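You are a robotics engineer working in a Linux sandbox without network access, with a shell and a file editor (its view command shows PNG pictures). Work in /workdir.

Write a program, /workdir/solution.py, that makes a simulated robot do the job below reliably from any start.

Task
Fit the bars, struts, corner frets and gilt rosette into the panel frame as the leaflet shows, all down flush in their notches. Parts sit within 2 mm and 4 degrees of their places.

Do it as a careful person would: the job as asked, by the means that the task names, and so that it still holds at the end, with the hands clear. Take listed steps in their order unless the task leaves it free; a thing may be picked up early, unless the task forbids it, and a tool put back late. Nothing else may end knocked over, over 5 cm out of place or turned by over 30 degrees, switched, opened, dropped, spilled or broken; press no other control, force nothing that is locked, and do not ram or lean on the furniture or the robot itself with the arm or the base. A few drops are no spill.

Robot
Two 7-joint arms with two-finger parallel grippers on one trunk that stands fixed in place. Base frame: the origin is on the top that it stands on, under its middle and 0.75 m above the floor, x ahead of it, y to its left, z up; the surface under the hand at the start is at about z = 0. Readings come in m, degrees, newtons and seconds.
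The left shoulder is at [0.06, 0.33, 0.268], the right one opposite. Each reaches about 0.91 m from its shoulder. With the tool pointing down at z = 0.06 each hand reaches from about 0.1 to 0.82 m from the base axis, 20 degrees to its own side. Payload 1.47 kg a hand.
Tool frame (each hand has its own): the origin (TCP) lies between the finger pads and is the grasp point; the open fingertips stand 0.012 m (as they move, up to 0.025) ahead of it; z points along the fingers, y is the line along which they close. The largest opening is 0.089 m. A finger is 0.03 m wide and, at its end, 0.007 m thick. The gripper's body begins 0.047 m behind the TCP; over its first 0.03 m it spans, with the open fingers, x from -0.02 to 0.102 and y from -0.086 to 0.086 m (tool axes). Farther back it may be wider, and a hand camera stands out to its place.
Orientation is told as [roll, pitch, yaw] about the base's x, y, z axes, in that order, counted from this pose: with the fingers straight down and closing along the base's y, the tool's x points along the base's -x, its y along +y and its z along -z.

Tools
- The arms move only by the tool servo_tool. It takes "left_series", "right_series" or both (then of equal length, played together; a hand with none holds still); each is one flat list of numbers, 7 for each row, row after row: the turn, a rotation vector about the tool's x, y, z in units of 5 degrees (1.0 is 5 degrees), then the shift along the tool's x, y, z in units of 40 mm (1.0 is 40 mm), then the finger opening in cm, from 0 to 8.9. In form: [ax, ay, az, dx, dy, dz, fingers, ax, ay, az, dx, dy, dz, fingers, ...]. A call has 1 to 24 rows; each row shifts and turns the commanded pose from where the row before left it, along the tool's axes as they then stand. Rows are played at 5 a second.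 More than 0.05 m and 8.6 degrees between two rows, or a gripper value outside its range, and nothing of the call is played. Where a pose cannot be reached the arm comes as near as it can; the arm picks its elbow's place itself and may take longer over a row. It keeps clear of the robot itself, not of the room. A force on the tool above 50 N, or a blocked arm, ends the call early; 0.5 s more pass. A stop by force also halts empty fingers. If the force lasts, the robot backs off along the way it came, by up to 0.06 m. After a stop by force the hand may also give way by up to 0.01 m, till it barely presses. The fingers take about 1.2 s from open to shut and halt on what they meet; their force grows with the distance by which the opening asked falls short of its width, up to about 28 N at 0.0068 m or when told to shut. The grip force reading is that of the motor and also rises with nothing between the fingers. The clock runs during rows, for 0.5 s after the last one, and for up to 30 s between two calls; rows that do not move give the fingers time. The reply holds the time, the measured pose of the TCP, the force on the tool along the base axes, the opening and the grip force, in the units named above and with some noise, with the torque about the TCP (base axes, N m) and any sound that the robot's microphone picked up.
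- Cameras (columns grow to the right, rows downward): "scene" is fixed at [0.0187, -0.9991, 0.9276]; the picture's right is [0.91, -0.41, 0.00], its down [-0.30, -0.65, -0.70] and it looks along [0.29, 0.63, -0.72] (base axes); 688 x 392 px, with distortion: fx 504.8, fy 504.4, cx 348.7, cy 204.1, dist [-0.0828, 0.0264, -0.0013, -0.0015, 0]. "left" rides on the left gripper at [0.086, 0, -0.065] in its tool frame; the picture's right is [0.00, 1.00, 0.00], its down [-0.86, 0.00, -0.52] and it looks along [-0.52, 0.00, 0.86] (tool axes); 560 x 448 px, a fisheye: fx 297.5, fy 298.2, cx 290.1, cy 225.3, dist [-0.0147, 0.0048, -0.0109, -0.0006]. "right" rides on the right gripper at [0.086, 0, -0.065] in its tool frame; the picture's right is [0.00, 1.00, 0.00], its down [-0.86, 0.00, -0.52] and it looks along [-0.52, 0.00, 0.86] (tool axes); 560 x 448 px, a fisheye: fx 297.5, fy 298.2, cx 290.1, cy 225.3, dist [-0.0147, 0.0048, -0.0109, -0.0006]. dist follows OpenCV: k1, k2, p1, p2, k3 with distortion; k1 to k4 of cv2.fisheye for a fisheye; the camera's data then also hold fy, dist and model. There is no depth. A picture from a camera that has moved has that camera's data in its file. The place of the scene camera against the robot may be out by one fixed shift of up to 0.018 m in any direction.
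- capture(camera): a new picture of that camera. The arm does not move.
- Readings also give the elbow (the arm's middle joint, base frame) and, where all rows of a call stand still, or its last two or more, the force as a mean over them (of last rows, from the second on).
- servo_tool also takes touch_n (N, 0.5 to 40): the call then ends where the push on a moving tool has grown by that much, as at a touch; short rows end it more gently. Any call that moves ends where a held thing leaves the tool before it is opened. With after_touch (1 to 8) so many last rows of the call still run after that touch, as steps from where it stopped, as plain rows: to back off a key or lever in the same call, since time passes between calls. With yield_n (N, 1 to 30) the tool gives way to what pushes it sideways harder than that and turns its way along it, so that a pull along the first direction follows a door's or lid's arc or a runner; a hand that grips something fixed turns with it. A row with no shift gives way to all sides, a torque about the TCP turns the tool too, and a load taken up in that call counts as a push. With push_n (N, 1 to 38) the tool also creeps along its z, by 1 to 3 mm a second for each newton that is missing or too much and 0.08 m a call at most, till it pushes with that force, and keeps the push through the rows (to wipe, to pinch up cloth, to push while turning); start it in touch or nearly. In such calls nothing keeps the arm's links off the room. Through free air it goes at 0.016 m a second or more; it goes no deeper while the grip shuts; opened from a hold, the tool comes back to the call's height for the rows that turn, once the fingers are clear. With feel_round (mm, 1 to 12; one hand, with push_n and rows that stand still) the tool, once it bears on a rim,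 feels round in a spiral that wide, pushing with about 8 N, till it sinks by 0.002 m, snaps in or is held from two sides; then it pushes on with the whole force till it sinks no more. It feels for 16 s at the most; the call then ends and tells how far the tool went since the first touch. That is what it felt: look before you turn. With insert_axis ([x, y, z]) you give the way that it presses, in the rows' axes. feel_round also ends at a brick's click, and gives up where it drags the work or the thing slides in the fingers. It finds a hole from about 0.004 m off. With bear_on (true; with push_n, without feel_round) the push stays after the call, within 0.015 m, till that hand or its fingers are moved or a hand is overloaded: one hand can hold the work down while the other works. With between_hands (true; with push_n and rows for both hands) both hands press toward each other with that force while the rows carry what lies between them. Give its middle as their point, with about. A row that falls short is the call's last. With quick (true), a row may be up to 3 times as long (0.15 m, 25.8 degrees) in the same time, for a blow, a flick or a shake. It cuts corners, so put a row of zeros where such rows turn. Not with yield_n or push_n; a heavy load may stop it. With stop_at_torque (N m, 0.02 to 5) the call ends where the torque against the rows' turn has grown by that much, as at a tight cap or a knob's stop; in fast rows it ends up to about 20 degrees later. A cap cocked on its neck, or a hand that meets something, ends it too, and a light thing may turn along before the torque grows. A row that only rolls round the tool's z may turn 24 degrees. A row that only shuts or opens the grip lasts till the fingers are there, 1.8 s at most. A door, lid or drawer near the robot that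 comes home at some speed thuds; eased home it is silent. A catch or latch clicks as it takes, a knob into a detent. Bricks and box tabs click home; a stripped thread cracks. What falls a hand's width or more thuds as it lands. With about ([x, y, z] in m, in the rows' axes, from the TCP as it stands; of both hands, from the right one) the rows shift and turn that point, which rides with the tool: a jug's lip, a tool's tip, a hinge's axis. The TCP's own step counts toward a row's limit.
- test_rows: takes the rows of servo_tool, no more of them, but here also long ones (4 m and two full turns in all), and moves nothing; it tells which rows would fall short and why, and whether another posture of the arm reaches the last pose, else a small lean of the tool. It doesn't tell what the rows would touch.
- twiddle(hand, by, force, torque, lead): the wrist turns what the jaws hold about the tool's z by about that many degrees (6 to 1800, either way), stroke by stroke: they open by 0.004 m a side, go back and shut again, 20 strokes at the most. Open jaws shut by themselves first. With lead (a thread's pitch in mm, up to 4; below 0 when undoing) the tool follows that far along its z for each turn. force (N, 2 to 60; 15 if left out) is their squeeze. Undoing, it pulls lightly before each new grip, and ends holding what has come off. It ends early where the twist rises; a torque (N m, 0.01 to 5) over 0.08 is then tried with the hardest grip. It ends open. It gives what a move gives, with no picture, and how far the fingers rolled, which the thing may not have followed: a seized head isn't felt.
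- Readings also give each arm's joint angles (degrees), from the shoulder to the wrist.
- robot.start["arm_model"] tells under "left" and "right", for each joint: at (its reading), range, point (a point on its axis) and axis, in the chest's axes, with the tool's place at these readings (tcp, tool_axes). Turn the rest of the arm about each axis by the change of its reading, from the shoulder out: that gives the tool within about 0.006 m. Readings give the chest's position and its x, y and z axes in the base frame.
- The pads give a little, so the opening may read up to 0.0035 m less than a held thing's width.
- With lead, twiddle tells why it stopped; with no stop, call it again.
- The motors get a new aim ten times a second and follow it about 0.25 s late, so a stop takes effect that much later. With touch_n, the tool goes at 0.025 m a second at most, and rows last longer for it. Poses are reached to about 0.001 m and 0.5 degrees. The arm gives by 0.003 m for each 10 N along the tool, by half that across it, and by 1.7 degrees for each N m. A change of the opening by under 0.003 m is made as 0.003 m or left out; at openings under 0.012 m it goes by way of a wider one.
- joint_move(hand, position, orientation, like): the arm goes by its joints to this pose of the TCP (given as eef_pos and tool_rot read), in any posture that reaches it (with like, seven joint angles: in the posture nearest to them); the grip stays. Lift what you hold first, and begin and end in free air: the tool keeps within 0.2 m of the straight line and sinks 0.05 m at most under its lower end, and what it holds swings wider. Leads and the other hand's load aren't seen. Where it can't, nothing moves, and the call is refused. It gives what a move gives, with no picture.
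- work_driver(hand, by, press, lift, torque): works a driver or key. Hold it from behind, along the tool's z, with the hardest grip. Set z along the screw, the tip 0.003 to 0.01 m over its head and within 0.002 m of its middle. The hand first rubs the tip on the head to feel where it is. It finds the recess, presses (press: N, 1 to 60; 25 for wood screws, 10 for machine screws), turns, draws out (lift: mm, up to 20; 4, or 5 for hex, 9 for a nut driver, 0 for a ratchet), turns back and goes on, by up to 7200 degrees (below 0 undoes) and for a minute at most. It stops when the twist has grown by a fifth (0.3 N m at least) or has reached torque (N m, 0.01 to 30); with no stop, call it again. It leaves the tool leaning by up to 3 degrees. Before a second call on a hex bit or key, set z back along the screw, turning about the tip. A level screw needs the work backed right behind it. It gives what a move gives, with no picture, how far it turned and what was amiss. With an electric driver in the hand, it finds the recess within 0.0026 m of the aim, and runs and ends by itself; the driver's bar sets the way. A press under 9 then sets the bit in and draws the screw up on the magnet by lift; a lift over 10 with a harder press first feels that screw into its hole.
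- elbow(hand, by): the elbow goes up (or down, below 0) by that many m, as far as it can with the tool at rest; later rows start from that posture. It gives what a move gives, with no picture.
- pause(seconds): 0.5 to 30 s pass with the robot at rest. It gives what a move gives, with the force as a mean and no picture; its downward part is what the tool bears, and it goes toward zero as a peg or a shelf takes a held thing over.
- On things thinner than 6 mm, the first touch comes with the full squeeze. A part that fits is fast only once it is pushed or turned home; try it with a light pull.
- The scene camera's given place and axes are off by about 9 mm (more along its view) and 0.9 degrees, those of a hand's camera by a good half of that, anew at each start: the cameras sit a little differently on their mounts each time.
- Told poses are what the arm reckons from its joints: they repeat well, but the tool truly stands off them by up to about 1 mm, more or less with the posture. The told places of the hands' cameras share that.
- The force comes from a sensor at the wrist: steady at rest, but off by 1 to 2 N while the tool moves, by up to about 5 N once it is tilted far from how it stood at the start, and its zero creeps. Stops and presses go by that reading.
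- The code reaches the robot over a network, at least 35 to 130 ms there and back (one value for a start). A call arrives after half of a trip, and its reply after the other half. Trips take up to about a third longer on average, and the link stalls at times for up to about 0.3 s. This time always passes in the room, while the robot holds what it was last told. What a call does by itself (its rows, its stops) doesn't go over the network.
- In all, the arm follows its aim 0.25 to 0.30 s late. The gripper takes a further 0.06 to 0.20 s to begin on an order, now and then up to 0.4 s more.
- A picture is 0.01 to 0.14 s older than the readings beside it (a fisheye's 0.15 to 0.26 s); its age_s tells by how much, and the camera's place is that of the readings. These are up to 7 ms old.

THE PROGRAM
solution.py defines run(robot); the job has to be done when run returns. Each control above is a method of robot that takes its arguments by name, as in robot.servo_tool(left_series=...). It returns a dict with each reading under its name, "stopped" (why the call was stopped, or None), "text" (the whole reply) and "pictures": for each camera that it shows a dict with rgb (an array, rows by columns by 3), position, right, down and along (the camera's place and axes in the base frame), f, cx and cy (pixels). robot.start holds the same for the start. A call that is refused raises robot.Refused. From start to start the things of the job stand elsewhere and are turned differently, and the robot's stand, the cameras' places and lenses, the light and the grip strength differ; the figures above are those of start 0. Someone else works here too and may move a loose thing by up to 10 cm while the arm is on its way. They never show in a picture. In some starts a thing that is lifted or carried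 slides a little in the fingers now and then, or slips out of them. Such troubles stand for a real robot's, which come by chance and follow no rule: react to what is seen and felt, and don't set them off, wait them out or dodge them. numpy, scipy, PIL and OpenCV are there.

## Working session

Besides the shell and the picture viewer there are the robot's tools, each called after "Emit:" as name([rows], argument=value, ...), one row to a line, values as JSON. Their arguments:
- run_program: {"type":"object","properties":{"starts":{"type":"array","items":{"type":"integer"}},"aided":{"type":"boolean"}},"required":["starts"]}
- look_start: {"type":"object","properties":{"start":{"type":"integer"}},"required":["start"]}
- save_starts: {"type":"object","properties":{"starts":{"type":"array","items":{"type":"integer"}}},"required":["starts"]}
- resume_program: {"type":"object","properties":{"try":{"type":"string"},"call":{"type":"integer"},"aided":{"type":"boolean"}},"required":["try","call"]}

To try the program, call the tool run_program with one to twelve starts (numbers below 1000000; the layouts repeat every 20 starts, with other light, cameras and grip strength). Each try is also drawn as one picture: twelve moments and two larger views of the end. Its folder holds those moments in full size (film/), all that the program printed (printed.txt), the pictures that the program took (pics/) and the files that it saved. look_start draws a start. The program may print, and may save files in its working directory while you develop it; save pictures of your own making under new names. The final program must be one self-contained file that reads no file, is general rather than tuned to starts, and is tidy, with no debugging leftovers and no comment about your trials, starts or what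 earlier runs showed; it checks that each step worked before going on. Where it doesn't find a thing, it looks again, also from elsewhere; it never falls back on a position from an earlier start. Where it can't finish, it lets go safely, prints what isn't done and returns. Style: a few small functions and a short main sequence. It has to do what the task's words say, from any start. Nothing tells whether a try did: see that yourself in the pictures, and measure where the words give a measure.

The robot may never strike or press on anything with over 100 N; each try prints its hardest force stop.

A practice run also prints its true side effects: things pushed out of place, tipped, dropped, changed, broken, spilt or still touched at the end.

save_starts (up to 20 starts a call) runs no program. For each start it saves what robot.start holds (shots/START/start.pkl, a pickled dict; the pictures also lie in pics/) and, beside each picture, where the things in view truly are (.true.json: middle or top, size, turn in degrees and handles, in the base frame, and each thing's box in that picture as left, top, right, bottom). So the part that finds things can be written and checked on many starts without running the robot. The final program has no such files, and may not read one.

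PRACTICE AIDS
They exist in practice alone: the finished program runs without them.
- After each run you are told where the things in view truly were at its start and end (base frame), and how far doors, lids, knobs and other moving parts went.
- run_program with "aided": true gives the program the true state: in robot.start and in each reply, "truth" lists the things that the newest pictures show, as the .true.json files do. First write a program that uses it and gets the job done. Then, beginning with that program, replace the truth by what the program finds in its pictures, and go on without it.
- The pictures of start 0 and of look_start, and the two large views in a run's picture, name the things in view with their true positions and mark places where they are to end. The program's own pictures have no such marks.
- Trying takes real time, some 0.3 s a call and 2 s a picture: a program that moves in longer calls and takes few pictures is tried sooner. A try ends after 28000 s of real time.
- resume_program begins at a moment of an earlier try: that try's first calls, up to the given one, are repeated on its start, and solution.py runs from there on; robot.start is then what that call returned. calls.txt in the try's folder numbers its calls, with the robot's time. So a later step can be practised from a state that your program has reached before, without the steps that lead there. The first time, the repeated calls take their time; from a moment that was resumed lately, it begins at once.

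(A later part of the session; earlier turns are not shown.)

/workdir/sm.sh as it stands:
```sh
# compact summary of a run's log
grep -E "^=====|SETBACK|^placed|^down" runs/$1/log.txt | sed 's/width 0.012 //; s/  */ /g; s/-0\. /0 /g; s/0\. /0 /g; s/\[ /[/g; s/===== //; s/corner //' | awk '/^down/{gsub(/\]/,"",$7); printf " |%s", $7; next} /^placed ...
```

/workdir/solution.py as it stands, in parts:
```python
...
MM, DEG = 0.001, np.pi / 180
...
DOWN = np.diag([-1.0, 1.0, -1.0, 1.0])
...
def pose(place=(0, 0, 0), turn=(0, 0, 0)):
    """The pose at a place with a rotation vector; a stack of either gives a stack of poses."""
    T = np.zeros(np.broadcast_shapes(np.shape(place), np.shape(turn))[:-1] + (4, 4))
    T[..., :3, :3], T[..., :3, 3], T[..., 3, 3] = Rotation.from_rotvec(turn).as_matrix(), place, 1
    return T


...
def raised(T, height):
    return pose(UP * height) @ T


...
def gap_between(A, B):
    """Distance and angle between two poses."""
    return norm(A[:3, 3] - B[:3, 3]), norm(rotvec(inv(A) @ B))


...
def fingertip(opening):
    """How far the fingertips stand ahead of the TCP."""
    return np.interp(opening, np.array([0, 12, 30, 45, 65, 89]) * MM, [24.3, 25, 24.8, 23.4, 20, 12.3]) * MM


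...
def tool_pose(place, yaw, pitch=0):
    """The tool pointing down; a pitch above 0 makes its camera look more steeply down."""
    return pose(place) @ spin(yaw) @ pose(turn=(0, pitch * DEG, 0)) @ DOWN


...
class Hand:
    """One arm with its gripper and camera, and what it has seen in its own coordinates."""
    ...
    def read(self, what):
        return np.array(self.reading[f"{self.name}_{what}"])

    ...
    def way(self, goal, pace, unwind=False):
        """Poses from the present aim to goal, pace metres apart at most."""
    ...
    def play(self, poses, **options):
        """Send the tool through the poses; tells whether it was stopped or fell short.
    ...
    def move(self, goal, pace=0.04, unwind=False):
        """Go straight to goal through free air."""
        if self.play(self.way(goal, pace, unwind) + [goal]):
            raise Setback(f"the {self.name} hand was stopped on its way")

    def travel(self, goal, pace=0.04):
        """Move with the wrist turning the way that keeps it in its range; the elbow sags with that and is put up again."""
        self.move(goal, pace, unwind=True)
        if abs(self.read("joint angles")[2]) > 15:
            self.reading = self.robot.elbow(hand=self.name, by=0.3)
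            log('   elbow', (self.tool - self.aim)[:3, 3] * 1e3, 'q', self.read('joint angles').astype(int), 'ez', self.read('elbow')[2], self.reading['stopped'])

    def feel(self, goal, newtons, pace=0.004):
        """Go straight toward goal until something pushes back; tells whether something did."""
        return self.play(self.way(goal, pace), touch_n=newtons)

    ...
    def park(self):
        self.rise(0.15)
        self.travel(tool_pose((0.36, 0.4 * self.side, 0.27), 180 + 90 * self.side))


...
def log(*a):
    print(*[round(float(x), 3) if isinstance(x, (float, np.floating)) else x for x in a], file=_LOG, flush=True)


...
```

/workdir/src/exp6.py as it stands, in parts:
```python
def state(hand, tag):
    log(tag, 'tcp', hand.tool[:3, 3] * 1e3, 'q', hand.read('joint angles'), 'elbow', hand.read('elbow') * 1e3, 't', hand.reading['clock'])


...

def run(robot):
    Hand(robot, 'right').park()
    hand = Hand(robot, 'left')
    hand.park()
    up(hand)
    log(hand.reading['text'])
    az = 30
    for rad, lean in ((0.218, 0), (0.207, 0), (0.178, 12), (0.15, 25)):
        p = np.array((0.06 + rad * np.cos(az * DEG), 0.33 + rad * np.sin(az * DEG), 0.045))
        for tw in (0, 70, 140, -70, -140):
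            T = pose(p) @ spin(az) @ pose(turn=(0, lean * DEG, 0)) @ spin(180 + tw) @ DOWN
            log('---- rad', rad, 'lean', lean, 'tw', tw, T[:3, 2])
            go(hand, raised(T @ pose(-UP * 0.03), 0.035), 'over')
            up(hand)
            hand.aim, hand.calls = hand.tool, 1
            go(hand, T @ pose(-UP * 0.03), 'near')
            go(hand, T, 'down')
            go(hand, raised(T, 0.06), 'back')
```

```bash
cd /workdir; python3 - <<'EOF'
import re
def load(f):
    out=[]
    for l in open(f):
        m=re.search(r' q \[([^]]*)\]',l)
        if m: out.append((l.split()[0], re.sub(r'\s+',' ',re.search(r'\[([^]]*)\]',l).group(1)), [int(x) for x in m.group(1).split()]))
    return out
for f,a,b in (('runs/016_start80/log.txt',0,12),('runs/016_start81/log.txt',7,5)):
    L=load(f); k=[i for i,x in enumerate(L) if abs(x[2][2])>75][0]
    for x in (L[:3] if a==0 else [])+L[k-a-2:k+b]: print(*x)
    print()
EOF
sh sm.sh 016_start81 | tail -7 | head -2
```

```text
play  360. -399.5 269.3 [-43, -37, 24, 139, 14, 75, 62]
elbow  0.1 0.25 -0.35 [-34, -35, 17, 140, 10, 74, 67]
play 422.7 -12.5 261.7 [52, 15, -4, 90, -10, 87, 40]
play 360.1 399.9 269.7 [10, -35, -18, 139, -11, 74, 88]
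elbow  0.18 -0.48 -0.33 [-1, -33, -8, 140, -5, 73, 82]
play 400.3 -0.4 279.9 [-75, -36, 107, 85, 11, 98, 120]
elbow  0.5 -0.27 -0.47 [-111, -18, 161, 85, -11, 98, 140]
play 347.6 -91.9 200.9 [-97, 31, 135, 145, -15, 51, -9]
play  336.8 -111.3 184.3 [-96, 44, 126, 153, -25, 46, -38]
elbow -0.09 0.05 -0.23 [-126, 29, 156, 154, 8, 42, -63]
play 301.7 -76.8 144.8 [-104, 20, 152, 150, -18, 45, 62]
elbow -0.39 -0.23 -0.16 [-104, 20, 152, 151, -18, 45, 61]
play 337.3 -41.8 124.9 [-100, 2, 147, 136, -6, 49, 141]
elbow  0.01 -0.25 -0.08 [-100, 2, 147, 136, -6, 49, 141]
play 312.8 -52.3 94.4 [-100, 5, 147, 146, -4, 37, 95]
elbow  0.48 -0.17 -0.4  [-100, 5, 147, 146, -4, 37, 95]
play  312.6 -102.1 94.2 [-95, 15, 135, 153, -16, 38, 9]

play  556.1 -356.3 40.7 [-14, 20, 6, 126, -148, 2, 144]
play  556. -356.3 40.8 [-14, 20, 7, 126, -148, 2, 144]
play  555.9 -357. 95.7 [1, 13, -12, 127, -133, -6, 130]
play  404.6 -205. 94.6 [47, 57, -54, 90, -139, -88, 160]
elbow 0.36 0.15 0.29 [35, 48, -32, 88, -153, -82, 173]
play  405. -205. 54.5 [38, 55, -39, 88, -145, -80, 167]
play  404.5 -204.2 54.4 [39, 55, -39, 88, -145, -80, 167]
play  414.5 -204. 72.  [38, 55, -40, 85, -146, -83, 168]
play  414.4 -204.7 101.  [39, 52, -41, 85, -147, -86, 169]
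play  365.6 -204.9 111.2 [107, 7, -83, 135, -176, -31, 58]
play  352.8 -205. 113.  [147, 19, -120, 146, -167, -21, 17]
elbow 0.13 0.59 0.75 [146, 19, -120, 146, -167, -21, 17]
play  351.2 -204.7 78.2 [135, 18, -109, 150, -158, -13, 8]
play  364.1 -205. 51.3 [115, 15, -90, 149, -155, -8, 3]

fret SHIFT cost 19.638 open 0.024 lift 0.0 tips [11.51 0 -2.89] [-0.86 0 0.51] at [578.1 -361.02 12.73] [0.29 -0.1 -0.95] t 603.0
fret seat cost 29.622 open 0.024 lift 0.004 tips [9.61 0 11.81] [-0.91 0 -0.42] at [388.03 -205.5 18. ] [1. 0 0.] t 628.7
```

```bash
cd /workdir; python3 - <<'EOF'
s=open('src/exp6.py').read()
s=s[:s.index('def run(robot)')]
s+='''
def jm(hand, T, like, tag):
    rot = Rotation.from_matrix((T @ DOWN)[:3, :3]).as_euler('xyz', degrees=True)
    try:
        hand.reading = hand.robot.joint_move(hand=hand.name, position=T[:3, 3].tolist(), orientation=rot.tolist(), like=like)
        hand.aim, hand.calls = hand.tool, 1
        log('   text', [l for l in hand.reading['text'].split('\\n') if not l.startswith(('left_', 'right_', 'chest', 'clock'))], gap_between(hand.tool, T))
    except hand.robot.Refused as e:
        log('   refused', e)
    state(hand, tag)


def drag(hand, at, yaw, shift, depth):
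    top = tool_pose((*at, 0.03 + fingertip(0)), yaw)
    hand.opening = 0
    hand.travel(raised(top, 0.04))
    hand.move(raised(top, 0.012))
    hand.feel(raised(top, -5 * MM), 2)
    log('touch', (hand.tool - top)[:3, 3] * 1e3)
    low = raised(hand.aim, -depth * MM)
    hand.play([low, low])
    hand.play(hand.way(pose((*shift, 0)) @ low, 0.003))
    hand.move(raised(hand.aim, 0.04))


def run(robot):
    hand = Hand(robot, 'right')
    hand.park()
    left = Hand(robot, 'left')
    left.park()
    drag(left, (0.398, 0.209), 180, (-0.05, 0), 1.5)
    drag(left, (0.408, 0.359), 180, (0, 0.025), 1.5)
    drag(left, (0.398, 0.309), 180, (0, 0.02), 0.7)
    drag(left, (0.388, 0.259), 180, (-0.04, 0.02), 1.5)
    left.park()
    drag(hand, (0.493, -0.156), 180, (0, -0.03), 1.5)
    drag(hand, (0.397, -0.237), 180, (-0.02, 0.02), 1.5)
    N = tool_pose((0.41, -0.15, 0.22), 180)
    hand.travel(N)
    state(hand, 'neutral')
    usual = [0, 0, 0, 130, 0, 60, 0]
    for like in ([-150, 5, 175, 130, 0, 60, 25], [25, 0, 0, 130, 170, -60, -150], [150, 19, -120, 146, -167, -21, 17]):
        jm(hand, N, like, 'odd')
        jm(hand, N, usual, 'usual')
        hand.move(raised(N, -0.02))
        hand.move(N)
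'''
open('src/exp8.py','w').write(s)
EOF
cat src/[a-y]_*.py src/z_debug.txt src/exp8.py > solution.py
```

```text
(no output)
```

Emit:
run_program(starts=[5])

```text
start 5: the program ran to its end; ended at 109 s after 55 calls; force stops 0; side effects: none; picture: runs/021_start5/film.png
truly, at the start (base frame, m): notched bar middle [0.398, 0.209, 0.021], turned 0.0 degrees; notched bar middle [0.398, 0.309, 0.021], turned 1.0 degrees; bridging bar middle [0.388, 0.259, 0.021], turned -1.0 degrees; bridging bar middle [0.408, 0.359, 0.021], turned 0.0 degrees; short strut middle [0.493, -0.156, 0.021], turned 2.0 degrees; short strut middle [0.465, -0.282, 0.021], turned -7.0 degrees; short strut middle [0.493, -0.256, 0.021], turned 2.0 degrees; short strut middle [0.46, -0.342, 0.021], turned -103.0 degrees; corner fret middle [0.312, -0.149, 0.021], turned 57.0 degrees; corner fret middle [0.388, -0.246, 0.021], turned 180.0 degrees; corner fret middle [0.37, -0.344, 0.021], turned -160.0 degrees; corner fret middle [0.238, -0.223, 0.021], turned -127.0 degrees; gilt rosette middle [0.256, -0.332, 0.028], turned 165.0 degrees; panel frame middle [0.388, 0.024, 0.023], turned -90.0 degrees; green work board middle [0.388, 0.024, 0.006], turned -90.0 degrees; lattice panel leaflet middle [0.672, -0.005, 0.133], turned -90.0 degrees
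truly, at the end (base frame, m): notched bar middle [0.393, 0.209, 0.021], turned 0.0 degrees; notched bar middle [0.338, 0.326, 0.018], turned 1.0 degrees; bridging bar middle [0.388, 0.259, 0.021], turned -1.0 degrees; bridging bar middle [0.408, 0.374, 0.018], turned 0.0 degrees; short strut middle [0.493, -0.171, 0.018], turned 2.0 degrees; short strut middle [0.465, -0.282, 0.021], turned -7.0 degrees; short strut middle [0.493, -0.256, 0.021], turned 2.0 degrees; short strut middle [0.46, -0.342, 0.021], turned -103.0 degrees; corner fret middle [0.312, -0.149, 0.021], turned 57.0 degrees; corner fret middle [0.388, -0.246, 0.021], turned -180.0 degrees; corner fret middle [0.37, -0.344, 0.021], turned -160.0 degrees; corner fret middle [0.238, -0.223, 0.021], turned -127.0 degrees; gilt rosette middle [0.256, -0.332, 0.028], turned 165.0 degrees; panel frame middle [0.388, 0.024, 0.023], turned -90.0 degrees; green work board middle [0.388, 0.024, 0.006], turned -90.0 degrees; lattice panel leaflet middle [0.672, -0.005, 0.133], turned -90.0 degrees
truly, parts that move: sip flap turns from 0 (shut) to 184 (open) degrees: 0 at the start, 0 to 0 on the way, 0 at the end
```

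```bash
cd /workdir && cat runs/021_start5/log.txt | head -80 && ls && cat mk.sh
```

```text
   play 24 {} [ 376.2 -342.5  263.7] err [-0.21 -0.44 -1.04] [ 0.13 -0.23 -0.01] F [ 0.1  0.1 -0.2] [-0.01  0.03  0.  ] 0.0888 5.4 q [ 23 -34 -20 139 -12  72  19] ez 0.538  ["right joints allow a turn about the tool's z of: [240.0, -260.0]"]
   play 11 {} [ 360.4 -400.3  268.9] err [ 0.4 -0.3 -1.1] [ 0.2 -0.2 -0.1] F [ 0.  -0.2 -0.7] [0.03 0.   0.  ] 0.0888 8.2 q [  2 -34 -12 140  -7  73  84] ez 0.539  ["right joints allow a turn about the tool's z of: [180.0, -330.0]"]
   play 24 {} [365.9 311.2 289.5] err [ 0.28  0.23 -1.06] [-0.2  -0.04  0.04] F [0.2 0.2 0.1] [-0.02  0.04  0.01] 0.0888 13.6 q [  1 -34   1 137   0  76  13] ez 0.54  ["left joints allow a turn about the tool's z of: [270.0, -240.0]"]
   play 11 {} [360.1 400.1 268.4] err [ 0.1  0.1 -1.6] [-0.  -0.2  0. ] F [-0.3  0.2  0.1] [-0.03 -0.04  0.  ] 0.0888 16.3 q [-21 -34   6 140   3  72  73] ez 0.54  ["left joints allow a turn about the tool's z of: [330.0, -180.0]"]
   play 13 {} [397.4 208.2  93.3] err [-0.6 -0.8 -1. ] [0.2 0.3 0.1] F [ 0.2  0.3 -0.2] [-0.04  0.04  0.  ] 0.0 19.5 q [  5  -7  14 150   3  37  17] ez 0.565  ["left joints allow a turn about the tool's z of: [190.0, -160.0]"]
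   play 2 {} [397.3 208.8  65.4] err [-0.7 -0.2 -0.9] [ 0.1  0.1 -0.4] F [-0.2  0.6 -0.1] [-0.08 -0.03  0.01] 0.0 20.4 q [  5  -3  14 151   1  31  18] ez 0.563  ["left joints allow a turn about the tool's z of: [190.0, -150.0]"]
   play 5 {'touch_n': 2} [398.5 209.5  54. ] err [0.5 0.5 4.7] [ 0.1  0.1 -0.4] F [-0.1  0.8 -0.2] [-0.12 -0.02  0.  ] 0.0 22.1 q [  5   0  14 151   0  29  19] ez 0.562 stopped in row 5 (left hand): the force on the tool changed by as much as was asked; the c ["left joints allow a turn about the tool's z of: [190.0, -150.0]"]
touch [ 0.5  0.5 -0.3]
   play 2 {} [397.9 208.7  54.2] err [-0.6 -0.8  1.7] [-0.  -0.1 -0. ] F [-1.3  1.4  4.9] [-0.1  -0.01  0.02] 0.0 23.1 q [  5   0  14 151   0  29  19] ez 0.562  ["left joints allow a turn about the tool's z of: [190.0, -150.0]"]
   play 17 {} [349.8 209.1  54.3] err [ 1.3 -0.4  1.8] [-0.1 -0.4  0.2] F [2.9 1.1 4.9] [-0.05  0.   -0.01] 0.0 27.0 q [  8  -9  15 160   5  28  18] ez 0.565  ["left joints allow a turn about the tool's z of: [200.0, -200.0]"]
   play 2 {} [347.6 209.1  92. ] err [-0.9 -0.4 -0.5] [-0.1 -0.2  0.2] F [-0.2  0.6  0. ] [-0.09 -0.03  0.  ] 0.0 28.0 q [  8 -17  14 159   7  37  17] ez 0.563  ["left joints allow a turn about the tool's z of: [240.0, -200.0]"]
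   play 6 {} [408.  360.   94.5] err [0.  1.  0.2] [-0.2 -0.1  0.2] F [-0.1 -0.1 -0.1] [ 0.01 -0.02  0.  ] 0.0 29.8 q [ -3  -9  -1 152   0  37  -4] ez 0.566  ["left joints allow a turn about the tool's z of: [180.0, -180.0]"]
   play 2 {} [407.4 359.   66.6] err [-0.6  0.   0.3] [-0.1 -0.   0.2] F [-0.4  0.2  0. ] [-0.03 -0.05  0.01] 0.0 30.7 q [ -3  -4  -1 153   0  31  -4] ez 0.564  ["left joints allow a turn about the tool's z of: [170.0, -180.0]"]
   play 5 {'touch_n': 2} [408.2 359.4  54.4] err [0.2 0.4 5.1] [-0.1 -0.1  0.2] F [0.2 0.2 0.1] [-0.04  0.03  0.  ] 0.0 32.4 q [ -3  -2  -1 153   0  28  -4] ez 0.563 stopped in row 5 (left hand): the force on the tool changed by as much as was asked; the c ["left joints allow a turn about the tool's z of: [170.0, -180.0]"]
touch [0.2 0.4 0.1]
   play 2 {} [408.2 359.4  54.3] err [0.  0.  1.4] [-0.   0.1 -0. ] F [-0.5  0.3  2.5] [-0.06  0.07  0.01] 0.0 33.4 q [ -3  -2  -1 153   0  28  -4] ez 0.563  ["left joints allow a turn about the tool's z of: [170.0, -180.0]"]
   play 9 {} [407.3 384.7  52.8] err [-0.9  0.3 -0.1] [-0.   0.1  0. ] F [ 0.   0.2 -0.1] [-0.03  0.   -0.01] 0.0 35.7 q [ -5  -1  -3 153   0  28  -8] ez 0.563  ["left joints allow a turn about the tool's z of: [160.0, -180.0]"]
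   play 2 {} [407.5 383.7  92.5] err [-0.25 -0.85 -0.35] [ 0.   -0.05  0.  ] F [ 0.   0.3 -0.4] [-0.04  0.01  0.  ] 0.0 36.7 q [ -5  -8  -3 151   0  37  -8] ez 0.566  ["left joints allow a turn about the tool's z of: [170.0, -190.0]"]
   play 3 {} [397.2 309.   94.8] err [-0.8  0.   0.5] [-0.1 -0.1  0.2] F [0.1 0.7 0.4] [-0.09  0.02  0.  ] 0.0 37.9 q [  0 -11   3 154   1  37   2] ez 0.566  ["left joints allow a turn about the tool's z of: [180.0, -180.0]"]
   play 2 {} [398.  309.1  66. ] err [ 0.   0.1 -0.3] [ 0.   0.2 -0.3] F [-0.3  0.3  0.2] [-0.02 -0.03  0.01] 0.0 38.8 q [  0  -6   4 155   0  31   2] ez 0.565  ["left joints allow a turn about the tool's z of: [180.0, -170.0]"]
   play 5 {'touch_n': 2} [398.4 309.   54.3] err [0.4 0.  5. ] [ 0.   0.2 -0.3] F [0.2 0.1 0.1] [0.   0.02 0.01] 0.0 40.5 q [  0  -4   4 155   0  29   2] ez 0.564 stopped in row 5 (left hand): the force on the tool changed by as much as was asked; the c ["left joints allow a turn about the tool's z of: [180.0, -170.0]"]
touch [0.4 0.  0. ]
   play 2 {} [398.7 308.9  54.2] err [ 0.3 -0.1  0.6] [-0.  -0.1 -0. ] F [-0.4  0.2  2.4] [-0.03 -0.02  0.02] 0.0 41.4 q [  0  -4   4 155   0  28   2] ez 0.564  ["left joints allow a turn about the tool's z of: [180.0, -170.0]"]
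   play 7 {} [398.1 330.   54.3] err [-0.3  1.   0.7] [0. 0. 0.] F [-0.8  1.1  2.2] [-0.04 -0.1   0.01] 0.0 43.4 q [ -2  -4   2 155   0  29   0] ez 0.564  ["left joints allow a turn about the tool's z of: [170.0, -170.0]"]
   play 2 {} [397.8 329.5  93.5] err [-0.6  0.5 -0.1] [0. 0. 0.] F [-0.2 -0.1 -0.6] [ 0.01 -0.02  0.  ] 0.0 44.4 q [ -1 -11   2 154   0  37   0] ez 0.566  ["left joints allow a turn about the tool's z of: [180.0, -180.0]"]
   play 3 {} [388.1 259.   94.3] err [0.1 0.  0. ] [-0.1 -0.2  0.3] F [0.  0.4 0.1] [-0.05  0.   -0.01] 0.0 45.5 q [  3 -12   9 154   3  37  10] ez 0.565  ["left joints allow a turn about the tool's z of: [190.0, -210.0]"]
   play 2 {} [387.9 259.   66.1] err [-0.1  0.  -0.2] [-0.1 -0.2  0.3] F [0.2 0.1 0. ] [-0.02  0.02  0.01] 0.0 46.5 q [  3  -7   9 156   2  31  10] ez 0.565  ["left joints allow a turn about the tool's z of: [190.0, -170.0]"]
   play 5 {'touch_n': 2} [388.  259.   54.4] err [0.  0.  5.1] [-0.1 -0.2  0.3] F [-0.5  0.1 -0.1] [-0.01 -0.06  0.02] 0.0 48.2 q [  3  -5   9 156   1  28  11] ez 0.564 stopped in row 5 (left hand): the force on the tool changed by as much as was asked; the c ["left joints allow a turn about the tool's z of: [190.0, -160.0]"]
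touch [0.  0.  0.1]
   play 2 {} [388.3 258.9  54.3] err [ 0.3 -0.1  1.4] [-0. -0.  0.] F [-0.5  0.1  2.3] [-0.02  0.01  0.01] 0.0 49.1 q [  3  -5   9 156   1  28  11] ez 0.564  ["left joints allow a turn about the tool's z of: [190.0, -160.0]"]
   play 15 {} [347.5 278.7  52.6] err [-0.5 -0.3 -0.3] [0.1 0.2 0. ] F [-0.2  0.  -0.2] [ 0.02 -0.02  0.  ] 0.0 52.7 q [  3 -12   7 164   3  28   7] ez 0.565  ["left joints allow a turn about the tool's z of: [230.0, -210.0]"]
   play 2 {} [347.3 278.2  92.8] err [-0.45 -0.65  0.05] [ 0.05  0.1  -0.1 ] F [-0.1  0.  -0.4] [ 0.01 -0.01  0.  ] 0.0 53.7 q [  3 -21   7 162   4  38   7] ez 0.56  ["left joints allow a turn about the tool's z of: [230.0, -210.0]"]
   play 6 {} [347.9 278.3 174.3] err [ 0.3  -0.33  0.  ] [ 0.03  0.07 -0.07] F [-0.3  0.4 -0.2] [-0.06 -0.06  0.01] 0.0 55.5 q [  3 -32   6 155   4  57   7] ez 0.543  ["left joints allow a turn about the tool's z of: [240.0, -220.0]"]
   play 13 {} [360.5 399.8 270.6] err [ 0.5 -0.2  0.6] [ 0.   0.1 -0.3] F [-0.1 -0.2 -0.4] [0.04 0.   0.  ] 0.0 58.6 q [-24 -33   9 140   5  73  71] ez 0.54  ["left joints allow a turn about the tool's z of: [330.0, -180.0]"]
   play 13 {} [ 493.8 -155.1   94.2] err [ 0.8  0.9 -0.1] [ 0.1 -0.2 -0.1] F [ 0.2 -0.2 -0.2] [0.02 0.02 0.  ] 0.0 61.8 q [ 25  10  -4 127   1  41  21] ez 0.546  ["right joints allow a turn about the tool's z of: [160.0, -200.0]"]
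   play 2 {} [ 492.6 -156.3   66.7] err [-0.4 -0.3  0.4] [ 0.1 -0.1  0. ] F [-0.2  0.3 -0.3] [-0.05 -0.03  0.  ] 0.0 62.8 q [ 25  13  -3 129   1  37  20] ez 0.54  ["right joints allow a turn about the tool's z of: [190.0, -240.0]"]
   play 5 {'touch_n': 2} [ 492.9 -156.1   54.8] err [-0.1 -0.1  5.5] [ 0.1 -0.1  0. ] F [ 0.2 -0.2 -0.2] [0.02 0.03 0.  ] 0.0 64.4 q [ 25  15  -3 129   1  35  20] ez 0.536 stopped in row 5 (right hand): the force on the tool changed by as much as was asked; the  ["right joints allow a turn about the tool's z of: [190.0, -240.0]"]
touch [-0.1 -0.1  0.5]
   play 2 {} [ 493.  -156.1   54.7] err [0.1 0.  1.4] [-0.   0.  -0.1] F [ 0.  -0.3  2.4] [0.   0.08 0.  ] 0.0 65.4 q [ 25  15  -3 129   1  35  20] ez 0.536  ["right joints allow a turn about the tool's z of: [190.0, -240.0]"]
   play 10 {} [ 493.2 -186.1   52.7] err [ 0.3  0.  -0.6] [ 0.  -0.  -0.1] F [ 0.1  0.  -0.3] [-0.02  0.03  0.  ] 0.0 67.9 q [ 23  14  -4 131   2  34  16] ez 0.539  ["right joints allow a turn about the tool's z of: [200.0, -230.0]"]
   play 2 {} [ 492.6 -186.7   93.2] err [-0.45 -0.6   0.2 ] [-0.   -0.1  -0.05] F [ 0.1  0.4 -0.5] [-0.06  0.02  0.  ] 0.0 68.9 q [ 23   8  -4 130   1  40  17] ez 0.549  ["right joints allow a turn about the tool's z of: [160.0, -200.0]"]
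   play 4 {} [ 396.7 -236.8   94.2] err [-0.3  0.2 -0.1] [ 0.1 -0.2 -0.1] F [ 0.2  0.4 -0.4] [-0.06  0.03  0.  ] 0.0 70.4 q [ 21  -9  -6 152  -1  37  16] ez 0.566  ["right joints allow a turn about the tool's z of: [160.0, -200.0]"]
   play 2 {} [ 396.8 -236.7   66.6] err [-0.2  0.3  0.3] [ 0.   0.2 -0.1] F [ 0.2  0.2 -0.4] [-0.05  0.03  0.  ] 0.0 71.4 q [ 21  -4  -6 153   0  31  16] ez 0.564  ["right joints allow a turn about the tool's z of: [160.0, -190.0]"]
   play 5 {'touch_n': 2} [ 397.1 -236.7   54.7] err [0.1 0.3 5.4] [ 0.   0.1 -0.1] F [ 0.   0.2 -0.3] [-0.04  0.   -0.01] 0.0 73.0 q [ 21  -2  -6 153   0  29  15] ez 0.563 stopped in row 5 (right hand): the force on the tool changed by as much as was asked; the  ["right joints allow a turn about the tool's z of: [160.0, -190.0]"]
touch [0.1 0.3 0.4]
   play 2 {} [ 397.4 -236.6   54.6] err [0.3 0.1 1.4] [-0. -0.  0.] F [-0.4  0.1  2.4] [-0.06 -0.01 -0.01] 0.0 74.0 q [ 21  -2  -6 153   0  29  15] ez 0.563  ["right joints allow a turn about the tool's z of: [160.0, -190.0]"]
   play 10 {} [ 377.1 -216.8   53. ] err [ 0.  -0.1 -0.2] [0.  0.1 0.1] F [-0.2 -0.1 -0.3] [ 0.01 -0.04 -0.01] 0.0 76.6 q [ 23  -4  -3 155   0  28  20] ez 0.564  ["right joints allow a turn about the tool's z of: [150.0, -190.0]"]
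   play 2 {} [ 377.1 -217.    92.8] err [ 0.   -0.25 -0.3 ] [-0.   -0.05 -0.05] F [-0.1  0.2 -0.5] [-0.04 -0.02  0.  ] 0.0 77.6 q [ 22 -11  -3 154  -1  37  20] ez 0.566  ["right joints allow a turn about the tool's z of: [160.0, -240.0]"]
   play 5 {} [ 409.2 -149.2  220.8] err [-0.8  0.8  0.8] [ 0.   0.1 -0. ] F [-0.1  0.5 -0.5] [-0.08 -0.03  0.  ] 0.0 79.1 q [ 25 -14   1 132   0  61  26] ez 0.565  ["right joints allow a turn about the tool's z of: [150.0, -210.0]"]
neutral tcp [ 409.2 -149.2  220.8] q [ 25.4 -14.    1.8 132.8   0.6  61.3  26.9] elbow [  40.9 -336.9  564.9] t 79.1
   text [] (np.float64(0.000640312423743262), np.float64(0.0030221190739072035))
odd tcp [ 409.6 -150.3  219.6] q [-139.9   14.2  168.   132.9   -3.4   61.2   30.1] elbow [  49.9 -353.1  564.8] t 83.2
   text [] (np.float64(0.00044721359549995833), np.float64(0.004273921510036489))
usual tcp [ 409.8 -150.4  220. ] q [  3.  -15.   22.6 132.6   6.5  61.6  21.9] elbow [  29.8 -311.2  563.9] t 86.8
   play 2 {} [ 410.  -149.7  200.1] err [0.  0.3 0.1] [ 0.2 -0.4 -0.1] F [-0.2  0.2 -0.2] [-0.03 -0.02  0.  ] 0.0 87.8 q [  3 -14  23 135   6  57  22] ez 0.564  ["right joints allow a turn about the tool's z of: [190.0, -200.0]"]
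   play 2 {} [ 410.4 -150.   219.7] err [ 0.4  0.  -0.3] [-0.1  0.2  0.4] F [ 0.2  0.6 -1. ] [-0.08  0.   -0.01] 0.0 88.8 q [  3 -14  22 132   6  61  21] ez 0.564  ["right joints allow a turn about the tool's z of: [200.0, -200.0]"]
   text [] (np.float64(0.0004472135954999335), np.float64(0.0052339548063312065))
odd tcp [ 409.8 -149.6  220. ] q [  11.6   15.3   19.5   99.9  174.2  -65.6 -147.3] elbow [ 178.8 -288.1  538.1] t 93.1
   text [] (np.float64(0.0002236067977500164), np.float64(0.0042739215100365885))
usual tcp [ 410.2 -150.1  220. ] q [  2.6 -15.2  22.9 132.9   6.9  61.3  21.3] elbow [  29.1 -311.   563. ] t 99.1
   play 2 {} [ 409.5 -150.   200.3] err [-0.5  0.   0.3] [-0.2 -0.1 -0. ] F [-0.2  0.2 -0.4] [-0.04 -0.03  0.  ] 0.0 100.1 q [  2 -14  23 135   6  57  22] ez 0.564  ["right joints allow a turn about the tool's z of: [190.0, -200.0]"]
   play 2 {} [ 409.3 -150.2  220.2] err [-0.7 -0.2  0.2] [-0.2 -0.2 -0. ] F [-0.1 -0.3 -0.2] [ 0.04 -0.02 -0.01] 0.0 101.0 q [  2 -15  23 133   6  61  21] ez 0.563  ["right joints allow a turn about the tool's z of: [200.0, -200.0]"]
   text [] (np.float64(0.0008544003745317467), np.float64(0.0017453292519942212))
odd tcp [ 410.  -149.2  219.7] q [119.3 -64.7 -65.9 127.8 -55.7  91.7  73.2] elbow [ 227.  -529.1  413. ] t 104.0
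   text [] (np.float64(0.0006782329983125258), np.float64(0.0030238777836976067))
usual tcp [ 410.3 -149.4  220.1] q [  3.1 -15.1  22.5 132.9   6.7  61.2  21.6] elbow [  28.9 -311.   564. ] t 107.1
   play 2 {} [ 409.3 -150.4  199.6] err [-0.7 -0.4 -0.4] [-0.   0.2  0.1] F [ 0.1  0.2 -0.5] [-0.03  0.01  0.  ] 0.0 108.1 q [  3 -13  22 135   6  58  21] ez 0.564  ["right joints allow a turn about the tool's z of: [190.0, -200.0]"]
   play 2 {} [ 409.9 -150.3  220.1] err [-0.1 -0.3  0.1] [-0.   0.2  0.1] F [-0.3  0.1 -0.4] [-0.02 -0.04  0.  ] 0.0 109.0 q [  3 -15  22 132   6  61  21] ez 0.564  ["right joints allow a turn about the tool's z of: [200.0, -200.0]"]
cal13.pkl
dev.py
dump.py
ev.sh
explib.py
good_013.py
good_016.py
lib.py
mk.sh
pics
runs
shots
show.py
sm.sh
solution.py
src
src_v1
start0
t1.py
t10.py
t11.py
t12.py
t13.py
t14.py
t15.py
t16.py
t17.py
t18.py
t19.py
t2.py
t20.py
t21.py
t22.py
t3.py
t4.py
t5.py
t6.py
t7.py
t8.py
t9.py
tile.py
v
vis0.py
cat src/[a-y]_*.py src/z_debug.txt > solution.py; python3 -c "import ast;ast.parse(open('/workdir/solution.py').read())"; wc -l solution.py
```

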